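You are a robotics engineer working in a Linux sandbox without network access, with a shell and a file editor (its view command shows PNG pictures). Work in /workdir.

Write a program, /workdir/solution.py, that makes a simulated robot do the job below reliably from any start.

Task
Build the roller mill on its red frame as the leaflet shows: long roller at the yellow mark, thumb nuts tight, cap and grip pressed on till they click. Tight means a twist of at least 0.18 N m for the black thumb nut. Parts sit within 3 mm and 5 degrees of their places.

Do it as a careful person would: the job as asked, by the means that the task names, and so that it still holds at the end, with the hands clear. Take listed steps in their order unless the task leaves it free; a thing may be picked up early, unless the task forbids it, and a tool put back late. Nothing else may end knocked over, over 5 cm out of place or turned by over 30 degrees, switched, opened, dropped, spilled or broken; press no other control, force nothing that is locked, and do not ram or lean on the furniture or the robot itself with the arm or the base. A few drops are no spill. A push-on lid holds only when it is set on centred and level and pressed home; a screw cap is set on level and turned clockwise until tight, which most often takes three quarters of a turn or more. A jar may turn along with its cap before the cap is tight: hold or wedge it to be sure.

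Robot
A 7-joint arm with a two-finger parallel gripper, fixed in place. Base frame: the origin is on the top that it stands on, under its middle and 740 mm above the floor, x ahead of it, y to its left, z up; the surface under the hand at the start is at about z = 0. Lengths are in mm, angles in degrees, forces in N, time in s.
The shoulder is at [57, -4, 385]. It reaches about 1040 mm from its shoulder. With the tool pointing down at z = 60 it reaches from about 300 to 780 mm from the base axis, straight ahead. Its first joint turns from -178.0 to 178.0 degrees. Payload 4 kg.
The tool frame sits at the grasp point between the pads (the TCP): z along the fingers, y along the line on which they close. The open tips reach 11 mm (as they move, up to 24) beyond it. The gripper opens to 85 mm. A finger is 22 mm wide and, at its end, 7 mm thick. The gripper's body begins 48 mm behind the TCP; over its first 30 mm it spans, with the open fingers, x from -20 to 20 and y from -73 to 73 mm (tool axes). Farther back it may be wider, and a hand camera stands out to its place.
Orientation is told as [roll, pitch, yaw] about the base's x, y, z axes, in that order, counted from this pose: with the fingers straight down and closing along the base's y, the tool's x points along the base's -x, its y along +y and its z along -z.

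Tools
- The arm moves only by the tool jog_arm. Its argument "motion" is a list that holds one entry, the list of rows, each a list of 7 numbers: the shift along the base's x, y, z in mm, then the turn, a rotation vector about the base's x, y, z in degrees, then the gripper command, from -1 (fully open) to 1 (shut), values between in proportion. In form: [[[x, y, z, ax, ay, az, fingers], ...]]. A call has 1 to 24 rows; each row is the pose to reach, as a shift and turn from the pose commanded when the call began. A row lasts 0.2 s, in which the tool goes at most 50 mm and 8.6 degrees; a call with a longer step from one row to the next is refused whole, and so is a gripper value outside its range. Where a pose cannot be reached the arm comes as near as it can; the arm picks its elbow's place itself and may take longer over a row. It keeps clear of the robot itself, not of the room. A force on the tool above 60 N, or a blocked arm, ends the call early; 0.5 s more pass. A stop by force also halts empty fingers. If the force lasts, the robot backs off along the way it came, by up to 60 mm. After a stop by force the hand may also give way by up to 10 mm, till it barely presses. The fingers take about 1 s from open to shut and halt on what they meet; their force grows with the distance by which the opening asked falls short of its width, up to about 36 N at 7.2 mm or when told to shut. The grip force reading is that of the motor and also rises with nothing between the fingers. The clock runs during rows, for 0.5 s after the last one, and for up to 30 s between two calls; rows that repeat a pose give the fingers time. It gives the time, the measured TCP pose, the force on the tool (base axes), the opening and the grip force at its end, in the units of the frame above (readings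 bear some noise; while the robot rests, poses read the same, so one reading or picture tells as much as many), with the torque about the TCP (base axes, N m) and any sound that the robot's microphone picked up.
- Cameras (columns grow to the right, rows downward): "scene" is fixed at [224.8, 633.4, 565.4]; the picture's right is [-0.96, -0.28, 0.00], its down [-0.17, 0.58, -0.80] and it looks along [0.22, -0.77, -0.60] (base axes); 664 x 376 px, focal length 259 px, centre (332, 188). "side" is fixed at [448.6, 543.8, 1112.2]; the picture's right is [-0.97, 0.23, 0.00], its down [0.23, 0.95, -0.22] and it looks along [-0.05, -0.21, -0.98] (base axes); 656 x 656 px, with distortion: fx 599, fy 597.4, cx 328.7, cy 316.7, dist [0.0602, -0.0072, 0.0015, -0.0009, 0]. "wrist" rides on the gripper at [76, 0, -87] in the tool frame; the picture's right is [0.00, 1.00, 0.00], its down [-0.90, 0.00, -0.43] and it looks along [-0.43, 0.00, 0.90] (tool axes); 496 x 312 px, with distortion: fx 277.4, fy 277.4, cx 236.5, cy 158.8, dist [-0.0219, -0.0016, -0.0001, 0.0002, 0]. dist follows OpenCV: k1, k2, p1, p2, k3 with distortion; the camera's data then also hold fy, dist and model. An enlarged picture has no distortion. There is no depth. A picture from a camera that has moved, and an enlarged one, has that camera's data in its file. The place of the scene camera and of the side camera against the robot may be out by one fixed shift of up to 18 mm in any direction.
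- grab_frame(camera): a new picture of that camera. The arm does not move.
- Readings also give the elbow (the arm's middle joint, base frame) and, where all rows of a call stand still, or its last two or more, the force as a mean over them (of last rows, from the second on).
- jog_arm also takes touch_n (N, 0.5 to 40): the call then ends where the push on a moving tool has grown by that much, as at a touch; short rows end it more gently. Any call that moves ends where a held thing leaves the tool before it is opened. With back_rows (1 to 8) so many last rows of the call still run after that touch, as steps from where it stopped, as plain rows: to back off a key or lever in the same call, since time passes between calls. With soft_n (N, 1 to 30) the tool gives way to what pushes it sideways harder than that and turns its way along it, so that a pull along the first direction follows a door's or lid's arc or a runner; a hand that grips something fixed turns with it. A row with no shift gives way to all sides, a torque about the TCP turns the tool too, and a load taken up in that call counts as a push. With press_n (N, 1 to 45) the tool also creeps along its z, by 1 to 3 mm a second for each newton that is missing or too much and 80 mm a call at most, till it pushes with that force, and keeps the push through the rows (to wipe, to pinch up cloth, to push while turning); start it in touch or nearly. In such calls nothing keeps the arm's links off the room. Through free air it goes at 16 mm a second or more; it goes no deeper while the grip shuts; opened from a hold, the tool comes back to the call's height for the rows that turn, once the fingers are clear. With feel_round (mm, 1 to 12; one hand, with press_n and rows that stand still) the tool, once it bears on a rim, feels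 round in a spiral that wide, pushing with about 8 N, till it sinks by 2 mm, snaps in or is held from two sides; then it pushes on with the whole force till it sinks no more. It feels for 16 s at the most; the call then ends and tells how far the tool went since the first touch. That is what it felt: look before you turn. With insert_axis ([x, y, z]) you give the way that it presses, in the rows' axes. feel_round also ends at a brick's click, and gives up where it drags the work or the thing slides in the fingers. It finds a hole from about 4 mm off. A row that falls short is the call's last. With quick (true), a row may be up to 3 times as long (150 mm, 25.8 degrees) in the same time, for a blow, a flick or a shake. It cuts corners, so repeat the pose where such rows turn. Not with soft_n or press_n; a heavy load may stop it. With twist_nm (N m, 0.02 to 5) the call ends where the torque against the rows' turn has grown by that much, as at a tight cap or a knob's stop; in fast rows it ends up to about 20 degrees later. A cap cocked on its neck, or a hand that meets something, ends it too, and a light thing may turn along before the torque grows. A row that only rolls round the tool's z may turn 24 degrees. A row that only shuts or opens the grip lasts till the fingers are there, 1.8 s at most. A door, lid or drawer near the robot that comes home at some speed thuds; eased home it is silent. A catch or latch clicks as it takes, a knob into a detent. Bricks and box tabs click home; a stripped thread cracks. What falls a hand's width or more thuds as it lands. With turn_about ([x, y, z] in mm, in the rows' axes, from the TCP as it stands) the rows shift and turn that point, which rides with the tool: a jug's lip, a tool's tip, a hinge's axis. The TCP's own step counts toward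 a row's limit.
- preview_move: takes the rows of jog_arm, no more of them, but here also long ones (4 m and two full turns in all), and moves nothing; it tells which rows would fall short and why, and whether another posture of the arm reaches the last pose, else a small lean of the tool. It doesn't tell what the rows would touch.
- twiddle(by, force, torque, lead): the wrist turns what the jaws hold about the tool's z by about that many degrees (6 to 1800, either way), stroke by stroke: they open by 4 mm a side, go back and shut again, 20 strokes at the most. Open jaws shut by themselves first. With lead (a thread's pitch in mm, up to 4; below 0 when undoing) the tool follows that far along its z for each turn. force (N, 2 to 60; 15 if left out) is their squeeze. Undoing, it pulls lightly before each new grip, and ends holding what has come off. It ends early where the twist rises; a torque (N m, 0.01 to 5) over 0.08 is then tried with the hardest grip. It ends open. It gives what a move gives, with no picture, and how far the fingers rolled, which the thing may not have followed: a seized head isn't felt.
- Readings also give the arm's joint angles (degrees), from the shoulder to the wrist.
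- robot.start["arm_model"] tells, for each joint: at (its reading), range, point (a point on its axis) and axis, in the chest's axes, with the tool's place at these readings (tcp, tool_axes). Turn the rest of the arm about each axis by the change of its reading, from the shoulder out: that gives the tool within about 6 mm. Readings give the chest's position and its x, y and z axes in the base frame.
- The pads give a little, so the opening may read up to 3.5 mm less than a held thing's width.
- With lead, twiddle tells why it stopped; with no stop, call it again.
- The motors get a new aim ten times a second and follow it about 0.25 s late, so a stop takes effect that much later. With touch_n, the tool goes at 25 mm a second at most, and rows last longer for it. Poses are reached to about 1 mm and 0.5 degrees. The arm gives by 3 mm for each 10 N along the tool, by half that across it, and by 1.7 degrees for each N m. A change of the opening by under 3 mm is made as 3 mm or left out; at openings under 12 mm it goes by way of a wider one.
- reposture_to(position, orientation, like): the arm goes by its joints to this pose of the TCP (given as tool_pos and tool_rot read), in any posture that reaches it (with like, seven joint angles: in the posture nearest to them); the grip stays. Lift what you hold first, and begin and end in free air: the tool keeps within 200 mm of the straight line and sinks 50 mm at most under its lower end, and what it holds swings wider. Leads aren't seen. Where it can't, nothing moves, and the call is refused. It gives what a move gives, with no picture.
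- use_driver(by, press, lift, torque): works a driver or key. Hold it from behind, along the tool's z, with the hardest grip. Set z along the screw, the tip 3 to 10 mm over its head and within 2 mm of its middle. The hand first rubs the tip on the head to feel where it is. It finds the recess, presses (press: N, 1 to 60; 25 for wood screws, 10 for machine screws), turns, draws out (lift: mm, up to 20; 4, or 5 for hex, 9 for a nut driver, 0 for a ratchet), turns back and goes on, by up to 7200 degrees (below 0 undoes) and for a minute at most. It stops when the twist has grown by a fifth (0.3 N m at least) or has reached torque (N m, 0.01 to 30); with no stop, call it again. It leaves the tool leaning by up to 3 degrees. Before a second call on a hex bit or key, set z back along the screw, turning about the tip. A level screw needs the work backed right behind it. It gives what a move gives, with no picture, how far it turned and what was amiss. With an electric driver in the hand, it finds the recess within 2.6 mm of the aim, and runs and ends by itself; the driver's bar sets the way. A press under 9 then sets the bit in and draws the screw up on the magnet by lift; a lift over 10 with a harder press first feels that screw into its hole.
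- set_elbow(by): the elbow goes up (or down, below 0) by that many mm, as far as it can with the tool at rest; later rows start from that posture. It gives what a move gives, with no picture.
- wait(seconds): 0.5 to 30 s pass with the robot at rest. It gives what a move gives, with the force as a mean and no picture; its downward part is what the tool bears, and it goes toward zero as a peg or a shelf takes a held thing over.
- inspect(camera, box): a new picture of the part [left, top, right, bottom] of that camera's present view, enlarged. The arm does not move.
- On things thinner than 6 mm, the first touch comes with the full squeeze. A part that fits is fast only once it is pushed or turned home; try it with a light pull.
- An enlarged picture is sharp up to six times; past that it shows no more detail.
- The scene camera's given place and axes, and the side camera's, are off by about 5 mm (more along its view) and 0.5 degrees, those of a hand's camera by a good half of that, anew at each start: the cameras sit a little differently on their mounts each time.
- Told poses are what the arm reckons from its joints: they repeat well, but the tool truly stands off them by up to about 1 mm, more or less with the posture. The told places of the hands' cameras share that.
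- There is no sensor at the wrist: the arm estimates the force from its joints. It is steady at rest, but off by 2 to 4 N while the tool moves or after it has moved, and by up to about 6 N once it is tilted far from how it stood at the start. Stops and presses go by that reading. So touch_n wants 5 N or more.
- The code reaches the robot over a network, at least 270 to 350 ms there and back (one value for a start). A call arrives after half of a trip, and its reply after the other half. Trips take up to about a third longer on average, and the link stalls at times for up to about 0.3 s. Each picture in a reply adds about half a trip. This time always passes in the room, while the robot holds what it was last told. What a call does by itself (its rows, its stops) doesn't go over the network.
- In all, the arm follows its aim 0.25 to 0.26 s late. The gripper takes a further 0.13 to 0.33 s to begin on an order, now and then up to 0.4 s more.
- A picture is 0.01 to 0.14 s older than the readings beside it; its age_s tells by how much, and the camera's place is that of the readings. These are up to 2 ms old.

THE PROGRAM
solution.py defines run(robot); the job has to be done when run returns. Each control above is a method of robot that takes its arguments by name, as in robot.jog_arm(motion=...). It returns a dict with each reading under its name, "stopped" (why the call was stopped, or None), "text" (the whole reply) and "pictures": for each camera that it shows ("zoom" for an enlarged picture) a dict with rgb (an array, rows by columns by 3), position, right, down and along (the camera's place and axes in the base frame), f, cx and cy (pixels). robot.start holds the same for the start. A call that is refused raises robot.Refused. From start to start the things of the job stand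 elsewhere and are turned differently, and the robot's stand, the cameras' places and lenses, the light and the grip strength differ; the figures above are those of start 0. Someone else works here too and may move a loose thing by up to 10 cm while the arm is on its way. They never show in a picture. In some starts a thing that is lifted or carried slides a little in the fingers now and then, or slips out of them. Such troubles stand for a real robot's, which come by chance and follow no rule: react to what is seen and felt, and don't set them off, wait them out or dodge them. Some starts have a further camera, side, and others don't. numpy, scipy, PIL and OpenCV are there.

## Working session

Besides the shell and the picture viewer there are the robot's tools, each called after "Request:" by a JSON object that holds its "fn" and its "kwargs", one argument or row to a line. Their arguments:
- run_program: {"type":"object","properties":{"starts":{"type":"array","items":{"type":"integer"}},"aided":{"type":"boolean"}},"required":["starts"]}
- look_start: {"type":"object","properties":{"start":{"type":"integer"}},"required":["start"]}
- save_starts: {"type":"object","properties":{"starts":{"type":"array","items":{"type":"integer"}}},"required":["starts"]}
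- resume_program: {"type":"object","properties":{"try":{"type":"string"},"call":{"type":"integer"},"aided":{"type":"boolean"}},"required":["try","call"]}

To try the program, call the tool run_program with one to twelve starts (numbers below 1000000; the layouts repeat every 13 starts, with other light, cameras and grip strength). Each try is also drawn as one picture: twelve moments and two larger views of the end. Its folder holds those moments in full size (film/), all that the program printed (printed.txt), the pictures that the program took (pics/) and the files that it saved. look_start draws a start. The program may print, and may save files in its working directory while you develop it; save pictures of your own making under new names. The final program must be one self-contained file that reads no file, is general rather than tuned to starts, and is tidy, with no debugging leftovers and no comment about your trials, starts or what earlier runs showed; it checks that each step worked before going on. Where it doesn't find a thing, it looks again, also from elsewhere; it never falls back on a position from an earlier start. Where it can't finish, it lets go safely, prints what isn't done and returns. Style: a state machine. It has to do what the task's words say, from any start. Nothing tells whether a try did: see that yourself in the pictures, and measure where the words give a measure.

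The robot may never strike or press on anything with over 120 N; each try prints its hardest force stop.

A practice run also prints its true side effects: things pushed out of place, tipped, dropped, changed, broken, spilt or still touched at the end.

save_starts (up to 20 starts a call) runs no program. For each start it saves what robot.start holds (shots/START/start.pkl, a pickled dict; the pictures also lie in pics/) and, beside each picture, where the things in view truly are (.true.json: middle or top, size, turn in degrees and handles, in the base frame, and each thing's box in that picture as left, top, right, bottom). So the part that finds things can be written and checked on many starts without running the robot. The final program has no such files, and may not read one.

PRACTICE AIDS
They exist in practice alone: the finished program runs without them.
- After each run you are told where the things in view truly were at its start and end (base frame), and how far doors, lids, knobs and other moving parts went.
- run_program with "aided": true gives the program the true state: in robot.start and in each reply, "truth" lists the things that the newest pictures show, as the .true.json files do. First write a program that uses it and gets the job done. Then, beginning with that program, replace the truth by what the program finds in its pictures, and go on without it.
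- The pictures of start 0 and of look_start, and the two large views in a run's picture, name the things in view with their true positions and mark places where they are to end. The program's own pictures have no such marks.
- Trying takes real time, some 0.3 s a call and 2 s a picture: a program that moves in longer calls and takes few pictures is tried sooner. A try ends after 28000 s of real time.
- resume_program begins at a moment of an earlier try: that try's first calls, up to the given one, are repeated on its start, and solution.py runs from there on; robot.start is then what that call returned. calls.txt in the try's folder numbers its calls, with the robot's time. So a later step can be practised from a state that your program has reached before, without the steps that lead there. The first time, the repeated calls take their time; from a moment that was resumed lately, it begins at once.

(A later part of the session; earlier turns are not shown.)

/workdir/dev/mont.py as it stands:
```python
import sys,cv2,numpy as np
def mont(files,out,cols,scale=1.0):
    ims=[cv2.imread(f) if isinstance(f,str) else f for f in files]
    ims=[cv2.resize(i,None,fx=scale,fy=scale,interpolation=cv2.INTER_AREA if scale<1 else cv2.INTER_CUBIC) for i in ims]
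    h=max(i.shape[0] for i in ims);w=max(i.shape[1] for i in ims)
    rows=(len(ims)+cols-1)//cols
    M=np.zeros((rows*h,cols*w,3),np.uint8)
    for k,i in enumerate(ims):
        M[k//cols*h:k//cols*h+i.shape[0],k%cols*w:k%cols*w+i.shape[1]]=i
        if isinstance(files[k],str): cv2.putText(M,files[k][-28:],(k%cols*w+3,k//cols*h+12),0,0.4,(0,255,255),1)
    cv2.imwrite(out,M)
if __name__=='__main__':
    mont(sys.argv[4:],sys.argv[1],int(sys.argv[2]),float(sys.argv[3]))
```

```bash
cd /workdir; ls; ls src dev; wc -l src/*; cat src/a_geometry.py src/b_shape.py
```

```text
dev
pics
runs
shots
solution.py
src
start0
view
dev:
fix8.pkl
fix8b.pkl
m1.py
m10.py
m11.py
m12.py
m13.py
m2.py
m3.py
m4.py
m5.py
m6.py
m7.py
m8.py
m9.py
meas.py
mont.py
show.py
t1.py
x0.py
x1.py
x2.py

src:
a_geometry.py
b_shape.py
c_models.py
d_fit.py
e_kin.py
   88 src/a_geometry.py
  128 src/b_shape.py
  177 src/c_models.py
  120 src/d_fit.py
   48 src/e_kin.py
  561 total
"""Builds the roller mill from its leaflet, as a state machine.

Lengths are in mm, angles in degrees, forces in N. Poses are 4 x 4 matrices.
Every thing is found by fitting the edges of its model to pictures of the hand camera.
"""
from dataclasses import dataclass, field
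from functools import cached_property, lru_cache
from itertools import product

import cv2
import numpy as np
from scipy.spatial.transform import Rotation

# ---------------------------------------------------------------- geometry

UP = np.array([0.0, 0.0, 1.0])


def rigid(turn=None, at=(0, 0, 0)):
    pose = np.eye(4)
    pose[:3, 3] = at
    if turn is not None:
        pose[:3, :3] = turn
    return pose


def shift(x=0.0, y=0.0, z=0.0):
    return rigid(at=(x, y, z))


def spin(x=0.0, y=0.0, z=0.0):
    """A turn by this rotation vector."""
    return rigid(Rotation.from_rotvec([x, y, z], degrees=True).as_matrix())


def nudge(six):
    return shift(*six[:3]) @ spin(*six[3:])


def inverse(pose):
    return rigid(pose[:3, :3].T, -pose[:3, :3].T @ pose[:3, 3])


def apply(pose, points):
    return np.asarray(points, float) @ pose[:3, :3].T + pose[:3, 3]


def rotvec(pose):
    return Rotation.from_matrix(pose[:3, :3]).as_rotvec(degrees=True)


def norm(vector):
    return np.linalg.norm(vector, axis=-1)


def unit(vector):
    return np.asarray(vector, float) / np.maximum(norm(vector), 1e-9)[..., None]


def wrap(angle, period=360.0):
    return (angle + period / 2) % period - period / 2


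def bearing(vector):
    return np.degrees(np.arctan2(vector[1], vector[0]))


def heading(angle):
    return np.array([np.cos(np.radians(angle)), np.sin(np.radians(angle)), 0.0])


def angle_between(a, b):
    return np.degrees(np.arccos(np.clip(unit(a) @ unit(b), -1, 1)))


def swing(a, b):
    """The shortest turn that takes direction a to direction b."""
    return spin(*(unit(np.cross(a, b)) * angle_between(a, b)))


def turned_about(pose, point, turn):
    return shift(*point) @ turn @ shift(*-np.asarray(point)) @ pose


def steps(low, high, step):
    return np.linspace(low, high, max(2, int(abs(high - low) / step + 1.87)))


# ---------------------------------------------------------------- shapes


class Shape:
    """A model made of upright cylinders and blocks, with the edges that a picture shows of it."""

    def __init__(self, step=1.0):
        self.step = step
        self.cylinders, self.blocks, self.flanks = [], [], []
        self.points, self.tangents = np.zeros((0, 3)), np.zeros((0, 3))

    def trace(self, points, tangents):
        self.points = np.vstack([self.points, points])
        self.tangents = np.vstack([self.tangents, np.broadcast_to(tangents, points.shape)])
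        return self

    def line(self, a, b):
        a, b = np.array(a, float), np.array(b, float)
        count = max(2, int(norm(b - a) / self.step + 0.37))
        return self.trace(a + np.outer((np.arange(count) + 0.5) / count, b - a), unit(b - a))

    def outline(self, corners, z):
        for a, b in zip(corners, np.roll(corners, 1, axis=0)):
            self.line((*a, z), (*b, z))
        return self

    def rectangle(self, x0, x1, y0, y1, z):
        return self.outline([(x0, y0), (x1, y0), (x1, y1), (x0, y1)], z)

    def hexagon(self, flats, z, down_to=None):
        """A hexagon with a corner on the x axis."""
        corners = [heading(60 * k)[:2] * flats / np.sqrt(3) for k in range(6)]
        for corner in corners if down_to is not None else ():
            self.line((*corner, z), (*corner, down_to))
        return self.outline(corners, z)

    def ring(self, radius, z, x=0.0, y=0.0):
        count = max(20, int(2 * np.pi * radius / self.step))
        radial = np.array([heading(a) for a in np.arange(count) * 360 / count])
        return self.trace(radial * radius + (x, y, z), np.cross(UP, radial))

    def core(self, radius, z0, z1, x=0.0, y=0.0):
        self.cylinders.append((x, y, radius, z0, z1))
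        return self

    def cylinder(self, radius, z0, z1, x=0.0, y=0.0, top=0.0, foot=0.0):
        """A cylinder whose ends may be bevelled."""
        self.flanks.append((x, y, radius, z0 + foot, z1 - top))
        self.core(radius, z0 + foot, z1 - top, x, y)
        self.ring(radius, z0 + foot, x, y).ring(radius, z1 - top, x, y)
        if top:
            self.core(radius - top, z1 - top, z1, x, y).ring(radius - top, z1, x, y)
        if foot:
            self.core(radius - foot, z0, z0 + foot, x, y).ring(radius - foot, z0, x, y)
        return self

    def solid(self, x0, x1, y0, y1, z0, z1):
        self.blocks.append(np.sort([(x0, y0, z0), (x1, y1, z1)], axis=0))
        return self

    def block(self, x0, x1, y0, y1, z0, z1):
        for x, y in product((x0, x1), (y0, y1)):
            self.line((x, y, z0), (x, y, z1))
        return self.solid(x0, x1, y0, y1, z0, z1).rectangle(x0, x1, y0, y1, z0).rectangle(x0, x1, y0, y1, z1)

    def edges(self, eye):
        """Points and directions of the edges that are seen from this place."""
        points, tangents = [self.points], [self.tangents]
        for x, y, radius, z0, z1 in self.flanks:
            away = eye[:2] - (x, y)
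            if norm(away) > 1.2 * radius:
                heights = steps(z0, z1, self.step)[1:-1]
                for side in (-1, 1):
                    rim = heading(bearing(away) + side * np.degrees(np.arccos(radius / norm(away))))
                    points.append(rim * radius + (x, y, 0) + np.outer(heights, UP))
                    tangents.append(np.tile(UP, (len(heights), 1)))
        points, tangents = np.vstack(points), np.vstack(tangents)
        seen = ~self.hides(points, eye) & (abs(np.sum(unit(eye - points) * tangents, axis=1)) < 0.97)
        return points[seen], tangents[seen]

    def hides(self, points, eye, grow=-0.08):
        """Whether the shape lies between each point and the eye."""
        ray = eye - points
        ray[ray == 0] = 1e-9
        hidden = np.zeros(len(points), bool)
        for low, high in self.blocks:
            a, b = (low - grow - points) / ray, (high + grow - points) / ray
            hidden |= np.maximum(np.minimum(a, b).max(1), 0) < np.minimum(np.maximum(a, b).min(1), 1)
        square = np.sum(ray[:, :2] ** 2, axis=1)
        for x, y, radius, z0, z1 in self.cylinders:
            off = points[:, :2] - (x, y)
            nearest = -np.sum(off * ray[:, :2], axis=1) / square
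            half = np.sqrt(np.maximum(nearest ** 2 - (np.sum(off ** 2, axis=1) - (radius + grow) ** 2) / square, 0))
            a, b = (z0 - grow - points[:, 2]) / ray[:, 2], (z1 + grow - points[:, 2]) / ray[:, 2]
            enter = np.maximum(np.maximum(nearest - half, np.minimum(a, b)), 0)
            hidden |= enter < np.minimum(np.minimum(nearest + half, np.maximum(a, b)), 1)
        return hidden

    def distance(self, points):
        """How far each point lies outside the shape."""
        gaps = [abs(points - (low + high) / 2) - (high - low) / 2 for low, high in self.blocks]
        gaps += [np.stack([norm(points[:, :2] - (x, y)) - radius, abs(points[:, 2] - (z0 + z1) / 2) - (z1 - z0) / 2], 1)
                 for x, y, radius, z0, z1 in self.cylinders]
        return np.min([norm(np.maximum(gap, 0)) + np.minimum(gap.max(1), 0) for gap in gaps], axis=0)

    @cached_property
    def hulls(self):
        """For each solid, points that span it."""
        circle = np.array([heading(a) for a in range(0, 360, 20)])
        return [np.array(list(product(*box.T))) for box in self.blocks] + [
            np.vstack([circle * radius + (x, y, z0), circle * radius + (x, y, z1)])
            for x, y, radius, z0, z1 in self.cylinders]

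    @cached_property
    def skin(self):
        """Points all over the surface."""
        step, patches = max(3.0, 2 * self.step), []
        for (low, high), face in product(self.blocks, range(3)):
            axes = [(low[k], high[k]) if k == face else steps(low[k], high[k], step) for k in range(3)]
            patches.append(np.stack(np.meshgrid(*axes), -1).reshape(-1, 3))
        for x, y, radius, z0, z1 in self.cylinders:
            circle = np.array([heading(a) for a in steps(0, 360, min(30, np.degrees(step / radius)))])
            patches += [circle * radius + (x, y, z) for z in steps(z0, z1, step)]
            patches += [circle * r + (x, y, z) for r in steps(0, radius, 2 * step)[1:-1] for z in (z0, z1)]
        points = np.vstack(patches)
        return points[self.distance(points) > -0.5]
```

```bash
cd /workdir; cat src/c_models.py src/d_fit.py src/e_kin.py
```

```text
# ---------------------------------------------------------------- the things of the job

HOLE, SLOT, ROD, CRANK_PIN = 17.0, 41.5, 66.0, 66.3
LEAFLET_LEAN = 25


@dataclass(eq=False)
class Kind:
    """A sort of thing. Its z axis is the one that points up in the finished mill."""
    name: str
    shape: Shape
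    pinches: tuple = ()  # where the pads may take it: (x, lowest z, highest z, width along y)
    tilts: tuple = (0,)  # the turns about y at which it rests on a level top
    period: int = 0  # the turn about z after which it looks the same; 0 for a round thing
    warm: bool = False  # bronze, wood, yellow or red, rather than grey

    @cached_property
    def corners(self):
        return np.vstack(self.shape.hulls)

    @cached_property
    def middle(self):
        return (self.corners.min(0) + self.corners.max(0)) / 2

    @cached_property
    def length(self):
        return np.ptp(self.corners, axis=0).max()

    def resting(self, tilt):
        """Its pose on a level top, with its middle over the origin."""
        pose = spin(y=tilt) @ shift(*-self.middle)
        return shift(z=-apply(pose, self.corners)[:, 2].min()) @ pose


@dataclass(eq=False)
class Thing:
    kind: Kind
    pose: np.ndarray
    loose: bool = True

    @property
    def middle(self):
        return apply(self.pose, self.kind.middle)

    @property
    def corners(self):
        return apply(self.pose, self.kind.corners)

    @property
    def tilt(self):
        return angle_between(self.pose[:3, 2], UP)


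def frame_shape():
    """The frame on its board; the yellow mark lies at +x, +y."""
    shape = Shape(1.5).solid(-110, 110, -50, 50, 0, 16).rectangle(-109.7, 109.7, -49.7, 49.7, 16)
    shape.solid(-83, 83, -28.9, 28.9, 16, 32).rectangle(-83, 83, -28.9, 28.9, 32).solid(-130, 130, -12, 12, 0, 6)
    for side in (-1, 1):
        shape.ring(8.5, 32, side * HOLE).core(4, 32, 127.3, side * ROD).ring(3.05, 128.3, side * ROD)
        x = side * SLOT
        shape.solid(x - 5.7, x + 5.7, -28.3, 28.3, 32, 43.5).rectangle(x - 5.7, x + 5.7, -28.3, 28.3, 43.5)
        shape.rectangle(x - 3.05, x + 3.05, -25.5, 25.5, 43.5)
    return shape.rectangle(6, 35.8, 31.6, 47.5, 16.3).outline([(20.9, 32.3), (9.2, 46.4), (32.6, 46.4)], 16.3)


def tray_shape():
    shape = Shape(2).solid(-110, 110, -95, 95, 0, 28).rectangle(-110, 110, -95, 95, 28)
    for x in (-80, -25):
        shape.ring(9, 28, x, 60).ring(9, 28, x, 5).ring(6, 28, x, -60)
    for y in (60, 5):
        shape.core(7, 28, 36, 30, y).core(3.4, 36, 43.7, 30, y).core(3.4, 28, 50, 85, y)
    return shape.solid(29, 41, -84, -26, 28, 40).solid(79, 91, -84, -26, 28, 40)


def leaflet_shape():
    """The leaflet's sheet, with z up along it and y toward its reader."""
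    shape = Shape(5).solid(-210, 210, -130, 0, 0, 297)
    for x in (-210, 210):
        shape.line((x, 0, 0), (x, 0, 297))
    return shape.line((-210, 0, 0), (210, 0, 0)).line((-210, 0, 297), (210, 0, 297))


def roller_shape(hexagon_top):
    shape = Shape(0.8).cylinder(5, 0, 14).cylinder(16.2, 14, 74, top=1, foot=1).cylinder(5, 74, 100.3)
    return shape.core(4.6, 100.3, hexagon_top)


def shaft_end(hexagon_top):
    """The hexagon of a roller's shaft, which shows how the roller is turned."""
    return Shape(0.4).core(4.2, 100, hexagon_top - 1.1).hexagon(8.66, hexagon_top - 1, 102)


def gear_shape():
    tooth = [(13.55, -2.8, 0), (19.65, -1.05, 0), (19.65, 1.05, 0), (13.55, 2.8, 0)]
    teeth = np.vstack([apply(spin(z=30 * k), tooth) for k in range(12)])[:, :2]
    return Shape(0.6).core(19.6, 0, 8).outline(teeth, 8).cylinder(9.55, 8, 20).hexagon(9.05, 20)


def crank_shape():
    shape = Shape(0.8).cylinder(10.55, 0, 10).cylinder(4, 9, 36, CRANK_PIN, top=0.75).solid(8, 75.7, -6.5, 6.5, 0, 8.9)
    for a, b in (((9, -6.55), (75.8, -6.55)), ((75.8, -6.55), (75.8, 6.55)), ((75.8, 6.55), (9, 6.55))):
        shape.line((*a, 8.9), (*b, 8.9))
    return shape.outline([heading(30 + 60 * k)[:2] * 5.22 for k in range(6)], 10)


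def plate_shape():
    shape = Shape(1.2).solid(-83, 83, -28, 28, 0, 12).rectangle(-83, 83, -28, 28, 12)
    for side in (-1, 1):
        shape.ring(8.5, 12, side * HOLE).ring(4.7, 12, side * ROD)
    return shape


FRAME = Kind("frame", frame_shape(), period=360)
TRAY = Kind("tray", tray_shape(), period=360)
LEAFLET = Kind("leaflet", leaflet_shape(), period=360)
BUSH = Kind("bush", Shape(0.6).cylinder(8, 0, 10.5, foot=1).cylinder(11, 10.5, 18, top=0.5).ring(6.55, 18).ring(5.6, 0),
            ((0, 11, 17.6, 22), (0, 1, 10, 16)), (0, 73, 180), warm=True)
PANEL = Kind("cheek panel", Shape(1.2).block(-2.4, 2.4, -24.9, 24.9, 0, 73.3), ((0, 50, 72, 50),), (0, 90), 180)
LONG_ROLLER = Kind("long roller", roller_shape(129).cylinder(3.4, 129, 138, top=0.75), ((0, 77, 112, 10),), (0, 90))
SHORT_ROLLER = Kind("short roller", roller_shape(119).ring(3.6, 119), ((0, 77, 112, 10),), (0, 90))
WASHER = Kind("washer", Shape(0.6).cylinder(11.9, 0, 5).ring(6.1, 5), ((0, -1.2, 5, 24),))
TUBE = Kind("spacer tube", Shape(0.8).cylinder(7.9, 0, 74).ring(4.6, 74).ring(4.6, 0), ((0, 50, 73, 16),), (0, 90))
PLATE = Kind("bearing plate", plate_shape(), ((0, 1.3, 12, 56),), period=180, warm=True)
NUT = Kind("thumb nut", Shape(0.6).cylinder(9, 0, 4.6).cylinder(14.1, 4.6, 16.2, top=0.5).ring(4.85, 16.2).ring(4.85, 0),
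           ((0, 5, 15.6, 28.5),), (0, 90, 180))
GEAR = Kind("gear", gear_shape(), ((0, 9.5, 20, 19),), period=60)
CRANK = Kind("crank", crank_shape(), ((24, 1.3, 8.9, 13),), period=360)
CAP = Kind("cap", Shape(0.6).cylinder(9.55, 0, 13.8, top=2).ring(4, 0), ((0, 1.3, 11.6, 19),), (0, 90, 180), warm=True)
GRIP = Kind("grip", Shape(0.7).cylinder(11.05, 0, 40.1, top=3, foot=1).ring(5.3, 0).ring(11.05, 28.1),
            ((0, 12, 36, 22),), (0, 90, 180), warm=True)

SHAFT_ENDS = {LONG_ROLLER: shaft_end(130).cylinder(3.4, 130, 138, top=0.75),
              SHORT_ROLLER: shaft_end(119).hexagon(6.65, 119)}
TRAY_PLACES = [(WASHER, (30, 60, 36.3)), (WASHER, (30, 5, 36.3)), (TUBE, (85, 60, 28)), (TUBE, (85, 5, 28)),
               (PANEL, (35, -55, 28)), (PANEL, (85, -55, 28))]

# ---------------------------------------------------------------- the robot's own shape

STAND = Kind("stand", Shape(20).solid(-92, 122, -136, 217, 68, 102).core(122, 0, 68).core(52, 100, 300, 58)
             .core(30, 100, 1500, -58, 170).core(47, 100, 112, -58, 170))
HAND_BODY = (Shape(4.5).solid(-22, 22, -77, 77, -102, -51).core(43, -170, -98).core(50, -340, -170)
             .solid(-59, -30, -19, 19, -170, -83).solid(38, 102, -16, 16, -170, -84).solid(30, 80, -49, 49, -178, -140))
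CAMERA_ON_HAND = np.array([76.0, 0.0, -87.0])


def tip(gap):
    """How far the fingertips reach beyond the TCP."""
    return np.sqrt(57.15 ** 2 - (gap / 2 - 6.2) ** 2) - 32.75


@lru_cache(maxsize=None)
def fingers(gap):
    shape, inner, end = Shape(1.5), gap / 2, tip(gap)
    for side in (-1, 1):
        shape.solid(-11, 11, side * inner, side * (inner + 7), end - 38, end)
        shape.solid(-8, 8, side * (inner + 7), side * (inner + 13), end - 38, end - 6.5)
        shape.solid(-14, 14, side * (inner + 1), side * (inner + 20), -50, end - 38)
        shape.solid(-14, 14, side * (inner + 20), side * (inner + 33), -50, end - 43)
        shape.solid(-15, 15, side * (inner + 33), side * min(inner + 52, 76), -51, end - 54)
    return shape.solid(-20, 20, -26, 26, -51, -48)


@lru_cache(maxsize=None)
def hand_points(gap):
    return np.vstack([fingers(gap).skin, HAND_BODY.skin])


def pad_sides(gap):
    """The grey sides of the pads, which the hand camera sees in every picture."""
    shape, end = Shape(0.5), tip(gap)
    for side in (-1, 1):
        inner, outer = side * (gap / 2 + 1.5), side * (gap / 2 + 6.6)
        shape.line((11, inner, end - 37), (11, inner, end - 5)).line((11, outer, end - 37), (11, outer, end - 5))
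        shape.line((11, inner, end - 37.2), (11, outer, end - 37.2)).line((11, inner, end - 2.6), (11, outer, end - 2.6))
    return shape


# ---------------------------------------------------------------- pictures and edge fitting


class View:
    """An undistorted picture and the pose of its camera (x right, y down, z along)."""

    def __init__(self, picture, correction):
        axes = np.array([picture["right"], picture["down"], picture["along"]]).T
        self.told = rigid(Rotation.from_matrix(axes).as_matrix(), picture["position"])
        self.pose = self.told @ correction
        self.eye = self.pose[:3, 3]
        self.rgb = np.asarray(picture["rgb"], np.float32)
        self.focal, self.centre = picture["f"], np.array([picture["cx"], picture["cy"]]) - 0.5
        self.size = np.array(self.rgb.shape[1::-1])
        self.fields = {}

    def pixels(self, in_camera):
        return in_camera[:, :2] / np.maximum(in_camera[:, 2:], 1.0) * self.focal + self.centre

    def project(self, points):
        return self.pixels(apply(inverse(self.pose), np.atleast_2d(points)))

    def covers(self, pixels, border=3):
        return np.all((pixels > border) & (pixels < self.size - 1 - border), axis=-1)

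    def on_level(self, pixel, z):
        """The point at this height that a pixel shows."""
        ray = self.pose[:3, :3] @ np.r_[(np.asarray(pixel) - self.centre) / self.focal, 1]
        return self.eye + ray * (z - self.eye[2]) / ray[2]

    def field(self, blur):
        """The colour structure tensor (xx, yy, xy), in units of the picture's grain."""
        if blur not in self.fields:
            smooth = cv2.GaussianBlur(np.sqrt(self.rgb + 6), (0, 0), blur)
            gx, gy = cv2.Scharr(smooth, -1, 1, 0) / 32, cv2.Scharr(smooth, -1, 0, 1) / 32
            tensor = np.dstack([(gx * gx).sum(2), (gy * gy).sum(2), (gx * gy).sum(2)])
            grain = 6 * np.median(tensor[..., 0] + tensor[..., 1]) + (0.08 / blur) ** 2
            self.fields[blur] = (tensor / grain).astype(np.float32)
        return self.fields[blur]


def sample(image, pixels):
    pixels = np.atleast_3d(pixels.astype(np.float32)) if pixels.ndim == 3 else pixels.astype(np.float32)[:, None]
    return cv2.remap(image, pixels, None, cv2.INTER_LINEAR, borderMode=cv2.BORDER_CONSTANT)


def seen_edges(view, shape, in_camera, blockers=()):
    """The shape's unhidden edge points, their pixels and their normals in the picture."""
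    points, tangents = shape.edges(inverse(in_camera)[:3, 3])
    pixels = view.pixels(apply(in_camera, points))
    along = unit(view.pixels(apply(in_camera, points + 0.2 * tangents)) - pixels)
    free = view.covers(pixels)
    for other, pose in blockers:
        to_other = inverse(pose) @ view.pose
        free[free] = ~other.hides(apply(to_other @ in_camera, points[free]), to_other[:3, 3], 0.4)
    return points[free], pixels[free], along[free, ::-1] * (1, -1)


def edge_offsets(view, pixels, normals, reach):
    """How far along each normal the likeliest edge lies, and how clear it is (0 to 1)."""
    offsets = np.arange(-np.ceil(2 * reach) - 1, np.ceil(2 * reach) + 1.5, 1.0)
    tensor = sample(view.field(1.0), pixels[:, None] + offsets[:, None] * normals[:, None])
    nx, ny = normals[:, :1], normals[:, 1:]
    across = np.maximum(tensor[..., 0] * nx * nx + tensor[..., 1] * ny * ny + 2 * tensor[..., 2] * nx * ny, 0)
    total = tensor[..., 0] + tensor[..., 1]
    strength = np.sqrt(across)
    before, here, after = strength[:, :-2], strength[:, 1:-1], strength[:, 2:]
    clear = (across / (total + 1) * (across / (total + 1e-6)) ** 3)[:, 1:-1] * ((here >= before) & (here > after))
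    place = offsets[1:-1] + np.clip(0.5 * (before - after) / np.minimum(before - 2 * here + after, -1e-6), -0.5, 0.5)
    best = np.argmax(clear * (here + 1e-6) ** 0.25 * np.exp(-0.5 * (place / reach) ** 2), axis=1)
    rows = np.arange(len(pixels))
    return place[rows, best], clear[rows, best]


def adjust(terms, spread, reaches=(4, 3, 2, 1.5, 1.2, 1, 1)):
    """Finds the parameters that lay models on their edges.

    A term is (view, shape, function from the parameters to the shape's pose in the camera, blockers);
    spread tells how far each parameter may lie from zero. Gives the parameters and each term's match.
    """
    spread = np.asarray(spread, float)
    values, matches = np.zeros(len(spread)), []
    for reach in reaches:
        normal, right, matches = np.diag(spread ** -2.0), -values * spread ** -2.0, []
        for view, shape, place, blockers in terms:
            points, pixels, normals = seen_edges(view, shape, place(values), blockers)
            if len(points) < 8:
                matches.append(0.0)
                continue
            offsets, clear = edge_offsets(view, pixels, normals, reach)
            slopes = np.array([np.sum((view.pixels(apply(place(values + 0.01 * e), points)) - pixels) * normals, 1) / 0.01
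                               for e in np.eye(len(spread))]).T
            weights = clear / (1 + (offsets / (0.7 * reach)) ** 2) ** 2 * min(1, 150 / len(points)) / reach ** 2
            normal += slopes.T @ (slopes * weights[:, None])
            right += slopes.T @ (offsets * weights)
            matches.append(float(np.mean(clear * np.exp(-0.5 * (offsets / 1.2) ** 2))))
        values = values + np.linalg.solve(normal, right)
    return values, matches


def slide(view, shape, pose, reach, blockers=(), blur=1.6):
    """Slides the shape's edges over the picture by up to reach (mm); gives the best score and its pixel shift."""
    _, pixels, normals = seen_edges(view, shape, inverse(view.pose) @ pose, blockers)
    if len(pixels) < 12:
        return 0.0, np.zeros(2)
    every = max(1, len(pixels) // 160)
    pixels, normals = pixels[::every], normals[::every]
    stride = max(1, int(blur))
    span = int(min(reach * view.focal / norm(pose[:3, 3] - view.eye), 250) / stride) + 1
    tensor = view.field(blur)[::stride, ::stride]
    total = tensor[..., 0] + tensor[..., 1] + 2
    cosine, sine = (np.pad(part / total, span + 1) for part in (tensor[..., 0] - tensor[..., 1], 2 * tensor[..., 2]))
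    score = np.zeros((2 * span + 1, 2 * span + 1), np.float32)
    for (u, v), (nx, ny) in zip(np.rint(pixels / stride).astype(int) + 1, normals.astype(np.float32)):
        window = np.s_[v:v + 2 * span + 1, u:u + 2 * span + 1]
        score += (nx * nx - ny * ny) * cosine[window] + 2 * nx * ny * sine[window]
    v, u = np.unravel_index(np.argmax(score), score.shape)
    return float(score[v, u] / len(pixels)), (np.array([u, v]) - span) * float(stride)


# ---------------------------------------------------------------- the arm's kinematics

SHOULDER = np.array([60.0, 0.0, 385.0])
LINKS = (420.8, 314.4, 309.5)
JOINT_LOW = np.array([-175, -126, -175, 2, -175, -117, -175])
JOINT_HIGH = np.array([175, 126, 175, 145, 175, 117, 175])
JOINT_SIGNS = np.array([1, 1, -1, 1, -1, 1, -1])
HALF_TURN = np.diag([-1.0, -1.0, 1.0])


def euler(order, *angles):
    return Rotation.from_euler(order, np.stack(np.broadcast_arrays(*angles), -1), degrees=True).as_matrix()


def skeleton(joints):
    """The elbow, the wrist and the tool's pose at these joint angles."""
    q = np.asarray(joints) * JOINT_SIGNS
    upper = euler("ZYZ", *q[:3])
    fore = upper @ euler("YZ", q[3], 0)
    tool = fore @ euler("ZYZ", *q[4:]) @ HALF_TURN
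    elbow = SHOULDER + LINKS[0] * upper[:, 2]
    wrist = elbow + LINKS[1] * fore[:, 2]
    return elbow, wrist, rigid(tool, wrist + LINKS[2] * tool[:, 2])


def postures(poses, swivel):
    """Joint angles for each tool pose with the third joint at swivel, and how awkward they are (inf: out of reach)."""
    upper, fore, hand = LINKS
    reach = poses[:, :3, 3] - hand * poses[:, :3, 2] - SHOULDER
    bend = np.arccos(np.clip((norm(reach) ** 2 - upper ** 2 - fore ** 2) / (2 * upper * fore), -1, 1))
    ahead, aside = fore * np.sin(bend) * np.cos(np.radians(swivel)), -fore * np.sin(bend) * np.sin(np.radians(swivel))
    radius = norm(reach[:, :2])
    level = np.sqrt(np.maximum(radius ** 2 - aside ** 2, 0))
    q1 = wrap(bearing(reach.T) - np.degrees(np.arctan2(aside, level)))
    q2 = np.degrees(np.arctan2(level, reach[:, 2]) - np.arctan2(ahead, upper + fore * np.cos(bend)))
    q4 = np.degrees(bend)
    rest = (euler("ZYZ", q1, q2, -swivel) @ euler("YZ", q4, 0)).transpose(0, 2, 1) @ poses[:, :3, :3] @ HALF_TURN
    sign = np.where(rest[:, 0, 2] < -0.2, -1, 1)
    q5 = np.degrees(np.arctan2(-sign * rest[:, 1, 2], sign * rest[:, 0, 2]))
    q6 = sign * np.degrees(np.arccos(np.clip(rest[:, 2, 2], -1, 1)))
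    q7 = np.degrees(np.arctan2(-sign * rest[:, 2, 1], -sign * rest[:, 2, 0]))
    joints = np.stack([q1, q2, np.full(len(poses), swivel), q4, q5, q6, q7], 1)
    room = np.minimum(joints - JOINT_LOW, JOINT_HIGH - joints) - (8, 4, 8, 12, 15, 2, 15)
    strain = (abs(swivel) / 40 + (q5 / 70) ** 2 + (q7 / 110) ** 4 + np.maximum(30 - abs(q6), 0) / 6
              + np.sum(np.maximum(1 - room / 8, 0), axis=1))
    return joints, np.where((room.min(1) > 0) & (level > 60) & (abs(q6) > 12), strain, np.inf)
```

```bash
cd /workdir; cat dev/x2.py; cat dev/meas.py; cat dev/show.py; ls shots shots/0 shots/0/pics; cat shots/0/pics/*wrist*.true.json | head -c 3000
```

```text
R0=np.diag([-1.,1,-1])
def T_(r): return rigid(Rotation.from_euler('xyz',r['tool_rot'],degrees=True).as_matrix()@R0,r['tool_pos'])
def hand(x,y,z,yaw,lean=0): return shift(x,y,z)@spin(z=yaw)@spin(y=-lean)@rigid(R0)
def run(robot):
    import time
    np.set_printoptions(precision=2,suppress=True,linewidth=170)
    f=open('log.txt','w')
    S=dict(aim=T_(robot.start),g=-1,r=robot.start)
    def rep(tag,T):
        r=S['r'];M=T_(r); print(tag,'t',r['t'],'err',(M-T)[:3,3],rotvec(M@inverse(T)),'F',r['wrist_force'],'q',r['joint angles'],r['stopped'],file=f)
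    def jog(T,n,tag='',hold=1,**k):
        A=S['aim'];d=(T-A)[:3,3];w=rotvec(T@inverse(A))
        S['r']=robot.jog_arm(motion=[[[*map(float,d*i/n),*map(float,w*i/n),S['g']] for i in list(range(1,n+1))+[n]*hold]],**k)
        S['aim']=T_(S['r']) if S['r']['stopped'] else T; rep('jog '+tag,T)
    def go(T,sw=0):
        j,c=postures(T[None],sw); t=time.time()
        try: S['r']=robot.reposture_to(position=T[:3,3].tolist(),orientation=Rotation.from_matrix(T[:3,:3]@R0).as_euler('xyz',degrees=True).tolist(),like=j[0].tolist())
        except robot.Refused as e: print('refused',e,file=f); return
        S['aim']=T; print('like',j[0],c,round(time.time()-t,2),S['r']['text'][:300].replace('\n',' | '),file=f); rep('rep',T)
    jog(shift(z=60)@S['aim'],2)
    go(hand(350,380,300,200)); jog(hand(350,380,300,200),1,'same')
    go(hand(500,400,200,270)); S['g']=1
    for z in (100,90,85,82,80): jog(hand(500,400,z,270),3,f'z{z}')
    for dx in (.3,.6,.9,1.2,1.5,1.8,1.5,1.2,.9,.6,.3,0): jog(hand(500+dx,400,80,270),1,f'dx{dx}')
    for k,dx in enumerate((.3,.6,.9,1.2,.6,0,-.6)): jog(hand(500+dx,400,78-2*k,270),1,f'dx{dx} dz2')
    for k in range(6): jog(hand(500,400,60-4*k,270),4,f'slow')
    jog(hand(500,400,16,270),12,'touch',touch_n=6); print(S['r']['text'],file=f)
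    S['r']=robot.wait(seconds=.5); rep('wait',S['aim'])
    jog(shift(z=-3)@S['aim'],3,'push'); jog(shift(z=3)@S['aim'],3,'back');jog(shift(z=2)@S['aim'],3,'back');jog(shift(z=2)@S['aim'],3,'back')
    jog(hand(500,400,200,270),5)
    go(hand(500,400,200,120)); go(hand(300,380,250,140,45)); jog(hand(300,380,150,140,45),3);jog(hand(300,380,250,140,45),3)
    go(hand(100,380,300,270)); go(hand(-100,330,250,190,-20),-60); jog(hand(-100,300,150,190,-20),3);jog(hand(-120,260,120,190,-20),3); jog(hand(-100,330,250,190,-20),4)
    go(hand(400,300,300,200))
    f.close()
import sys,pickle,numpy as np,cv2
for f in ('a_geometry','b_shape','d_fit'): exec(open(f'/workdir/src/{f}.py').read())
sys.path.insert(0,'/workdir/dev')
from mont import mont
np.set_printoptions(precision=2,suppress=True,linewidth=170)
def draw(view,shape,T,sc=2,im=None,col=(0,255,0),blockers=()):
    if im is None: im=cv2.resize(np.clip(view.rgb,0,255).astype(np.uint8)[...,::-1],None,fx=sc,fy=sc,interpolation=cv2.INTER_CUBIC)
    _,px,_=seen_edges(view,shape,inverse(view.pose)@T,blockers)
    for u,v in px: cv2.circle(im,(int(((u+.5)*sc-.5)*16),int(((v+.5)*sc-.5)*16)),12,col,-1,cv2.LINE_AA,4)
    return im
def geofit(views,make,G,free,T,fix=np.eye(4),pspread=(5,5,1,.01,.01,5),fit_fix=False,view_spread=(.4,.4,.4,.03,.03,.03),reaches=(8,6,5,4,3,3,2,2,1.5,1.2,1,1,1),gs=2):
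    """free geometry fit; each group of views with the same camera pose has own small pose error"""
    keys=[];gid=[]
    for v in views:
        k=tuple(np.round(v.told[:3,3]/3))
        if k not in keys: keys.append(k)
        gid.append(keys.index(k))
    n=len(free); sp=np.r_[[gs]*n,pspread,([3,3,3,.4,.4,.4] if fit_fix else [1e-4]*6),list(view_spread)*len(keys)]
    x=np.zeros(len(sp))
    def geo(x): return {**G,**{k:G[k]+x[i] for i,k in enumerate(free)}}
    def place(x,j): return inverse(views[j].told@fix@nudge(x[n+6:n+12])@nudge(x[n+12+6*gid[j]:n+18+6*gid[j]]))@T@nudge(x[n:n+6])
    for reach in reaches:
        N=np.diag(sp**-2.);b=-x*sp**-2.;ms=[]
        shapes=[make(**geo(x))]+[make(**geo(x+1e-4*np.eye(len(x))[i])) for i in range(n)]
        for j,v in enumerate(views):
            C=place(x,j); pts,px,nr=seen_edges(v,shapes[0],C)
            if len(pts)<8: ms.append(0);continue
            off,cl=edge_offsets(v,px,nr,reach); J=np.zeros((len(pts),len(x)))
            for i in list(range(n,n+12))+list(range(n+12+6*gid[j],n+18+6*gid[j])):
                J[:,i]=np.sum((v.pixels(apply(place(x+1e-3*np.eye(len(x))[i],j),pts))-px)*nr,1)/1e-3
            from scipy.spatial import cKDTree
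            for i in range(n):
                p2,_=shapes[i+1].edges(inverse(C)[:3,3]); d,k=cKDTree(p2).query(pts)
                J[:,i]=np.where(d<1e-3,np.sum((v.pixels(apply(C,p2[k]))-px)*nr,1)/1e-4,0)
            w=cl/(1+(off/(.7*reach))**2)**2/reach**2*.3
            N+=J.T@(J*w[:,None]);b+=J.T@(off*w);ms.append(np.mean(cl*np.exp(-.5*(off/1.2)**2)))
        x=x+np.linalg.solve(N,b)
    sd=np.sqrt(np.diag(np.linalg.inv(N)))
    print('match',np.array(ms)); print(' '.join(f'{k}={geo(x)[k]:.2f}({sd[i]:.2f})' for i,k in enumerate(free)))
    To=T@nudge(x[n:n+6]); print('pose',To[:3,3],rotvec(To),'fix',x[n+6:n+12]); 
    if len(keys)>3: print('viewerr',x[n+12:].reshape(-1,6)[:,:3].tolist().__repr__()[:0],np.round(x[n+12:].reshape(-1,6)[:,:3],2).tolist())
    ims=[]
    for j,v in enumerate(views): ims.append(draw(v,make(**geo(x)),v.pose@place(x,j)))
    return geo(x),To,fix@nudge(x[n+6:n+12]),ims
def ortho(v,T,xr,yr,s=6,grid=10):
    """picture laid on plane z=0 of T"""
    xs=np.arange(xr[0],xr[1],1/s)+.5/s; ys=np.arange(yr[1],yr[0],-1/s)-.5/s
    X,Y=np.meshgrid(xs,ys); P=apply(T,np.stack([X.ravel(),Y.ravel(),0*X.ravel()],1))
    px=v.project(P).reshape(*X.shape,2).astype(np.float32)
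    im=np.clip(cv2.remap(v.rgb,px,None,cv2.INTER_CUBIC),0,255).astype(np.uint8)[...,::-1].copy()
    ov=im.copy()
    for x in range(int(np.ceil(xr[0]/grid))*grid,int(xr[1]),grid):
        u=int(round((x-xr[0])*s)); cv2.line(ov,(u,0),(u,im.shape[0]),(0,255,0),1); cv2.putText(im,str(x),(u+1,10),0,.33,(255,255,255),1);cv2.putText(ov,str(x),(u+1,10),0,.33,(255,255,255),1)
    for y in range(int(np.ceil(yr[0]/grid))*grid,int(yr[1]),grid):
        u=int(round((yr[1]-y)*s)); cv2.line(ov,(0,u),(im.shape[1],u),(0,255,0),1); cv2.putText(im,str(y),(0,u-1),0,.33,(255,255,255),1);cv2.putText(ov,str(y),(0,u-1),0,.33,(255,255,255),1)
    return cv2.addWeighted(im,.75,ov,.25,0)
def tri(views,pxs):
    A=np.zeros((3,3));b=np.zeros(3)
    for v,p in zip(views,pxs):
        d=unit(v.on_level(p,-100)-v.eye); M=np.eye(3)-np.outer(d,d); A+=M;b+=M@v.eye
    return np.linalg.solve(A,b)
import sys,pickle,cv2
sys.path.insert(0,'/workdir/dev')
from mont import mont
L=pickle.load(open(sys.argv[1],'rb'))
idx=eval(sys.argv[2]); ims=[]
for i in idx:
    im=L[i]['pic']['rgb'][...,::-1].copy(); cv2.putText(im,f"{i} {L[i]['tag']}",(3,14),0,0.5,(0,255,255),1); ims.append(im)
mont(ims,'/workdir/view/a.png',int(sys.argv[3]),float(sys.argv[4]))
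shots:
0
1
10
1000
1001
1002
1003
11
12
13
14
15
16
19
2
20
22
23
3
4
5
6
7
8
9

shots/0:
pics
start.pkl

shots/0/pics:
000_scene.json
000_scene.png
000_scene.true.json
000_side.json
000_side.png
000_side.true.json
000_wrist.json
000_wrist.png
000_wrist.true.json
{"time_s": 0.0, "things": [{"name": "bronze bush", "centre": [414.0, 332.0, 9.0], "size": [22.0, 21.0, 18.0], "yaw": 148.0, "tilt": 0, "foot_top_z": [0.0, 18.0], "box": [372, 53, 389, 67]}, {"name": "bronze bush", "centre": [415.0, 63.0, 9.0], "size": [22.0, 21.0, 18.0], "yaw": -7.0, "tilt": 180, "foot_top_z": [0.0, 18.0], "box": [210, 52, 223, 67]}, {"name": "long drive roller", "centre": [679.0, 78.0, 69.0], "size": [32.0, 32.0, 138.0], "yaw": 147.0, "tilt": 0, "foot_top_z": [0.0, 138.0], "box": [218, 191, 236, 241]}, {"name": "roller washer", "centre": [647.0, 317.0, 39.0], "size": [24.0, 24.0, 5.0], "yaw": -177.0, "tilt": 0, "foot_top_z": [36.0, 41.0], "box": [345, 184, 358, 195]}, {"name": "spacer tube", "centre": [702.0, 319.0, 65.0], "size": [16.0, 15.0, 74.0], "yaw": -177.0, "tilt": 0, "foot_top_z": [28.0, 102.0]}, {"name": "cheek panel", "centre": [707.0, 205.0, 65.0], "size": [5.0, 50.0, 73.0], "yaw": -177.0, "tilt": 0, "foot_top_z": [28.0, 101.0], "box": [278, 215, 310, 238]}, {"name": "roller gear", "centre": [-14.0, 263.0, 10.0], "size": [39.0, 39.0, 20.0], "yaw": -135.0, "tilt": 0, "foot_top_z": [0.0, 20.0]}, {"name": "bronze bush", "centre": [472.0, 323.0, 9.0], "size": [22.0, 21.0, 18.0], "yaw": -22.0, "tilt": 0, "foot_top_z": [0.0, 18.0], "box": [360, 89, 375, 102]}, {"name": "bronze bush", "centre": [269.0, 394.0, 9.0], "size": [22.0, 21.0, 18.0], "yaw": 139.0, "tilt": 0, "foot_top_z": [0.0, 18.0]}, {"name": "short idler roller", "centre": [579.0, 137.0, 60.0], "size": [32.0, 32.0, 119.0], "yaw":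 40.0, "tilt": 0, "foot_top_z": [0.0, 119.0], "box": [249, 144, 270, 182]}, {"name": "roller washer", "centre": [649.0, 262.0, 39.0], "size": [24.0, 24.0, 5.0], "yaw": -177.0, "tilt": 0, "foot_top_z": [36.0, 41.0], "box": [317, 185, 329, 197]}, {"name": "spacer tube", "centre": [704.0, 265.0, 65.0], "size": [16.0, 15.0, 74.0], "yaw": -177.0, "tilt": 0, "foot_top_z": [28.0, 102.0], "box": [316, 208, 328, 234]}, {"name": "cheek panel", "centre": [657.0, 202.0, 65.0], "size": [5.0, 50.0, 73.0], "yaw": -177.0, "tilt": 0, "foot_top_z": [28.0, 101.0], "box": [279, 192, 312, 216]}, {"name": "roller gear", "centre": [150.0, 95.0, 10.0], "size": [39.0, 39.0, 20.0], "yaw": 156.0, "tilt": 0, "foot_top_z": [0.0, 20.0]}, {"name": "bearing plate", "centre": [300.0, 48.0, 6.0], "size": [166.0, 56.0, 12.0], "yaw": 174.0, "tilt": 0, "foot_top_z": [0.0, 12.0], "box": [182, -9, 222, 41]}, {"name": "crank arm", "centre": [-126.0, 186.0, 18.0], "size": [85.0, 21.0, 36.0], "yaw": -152.0, "tilt": 0, "foot_top_z": [0.0, 36.0]}]}
```

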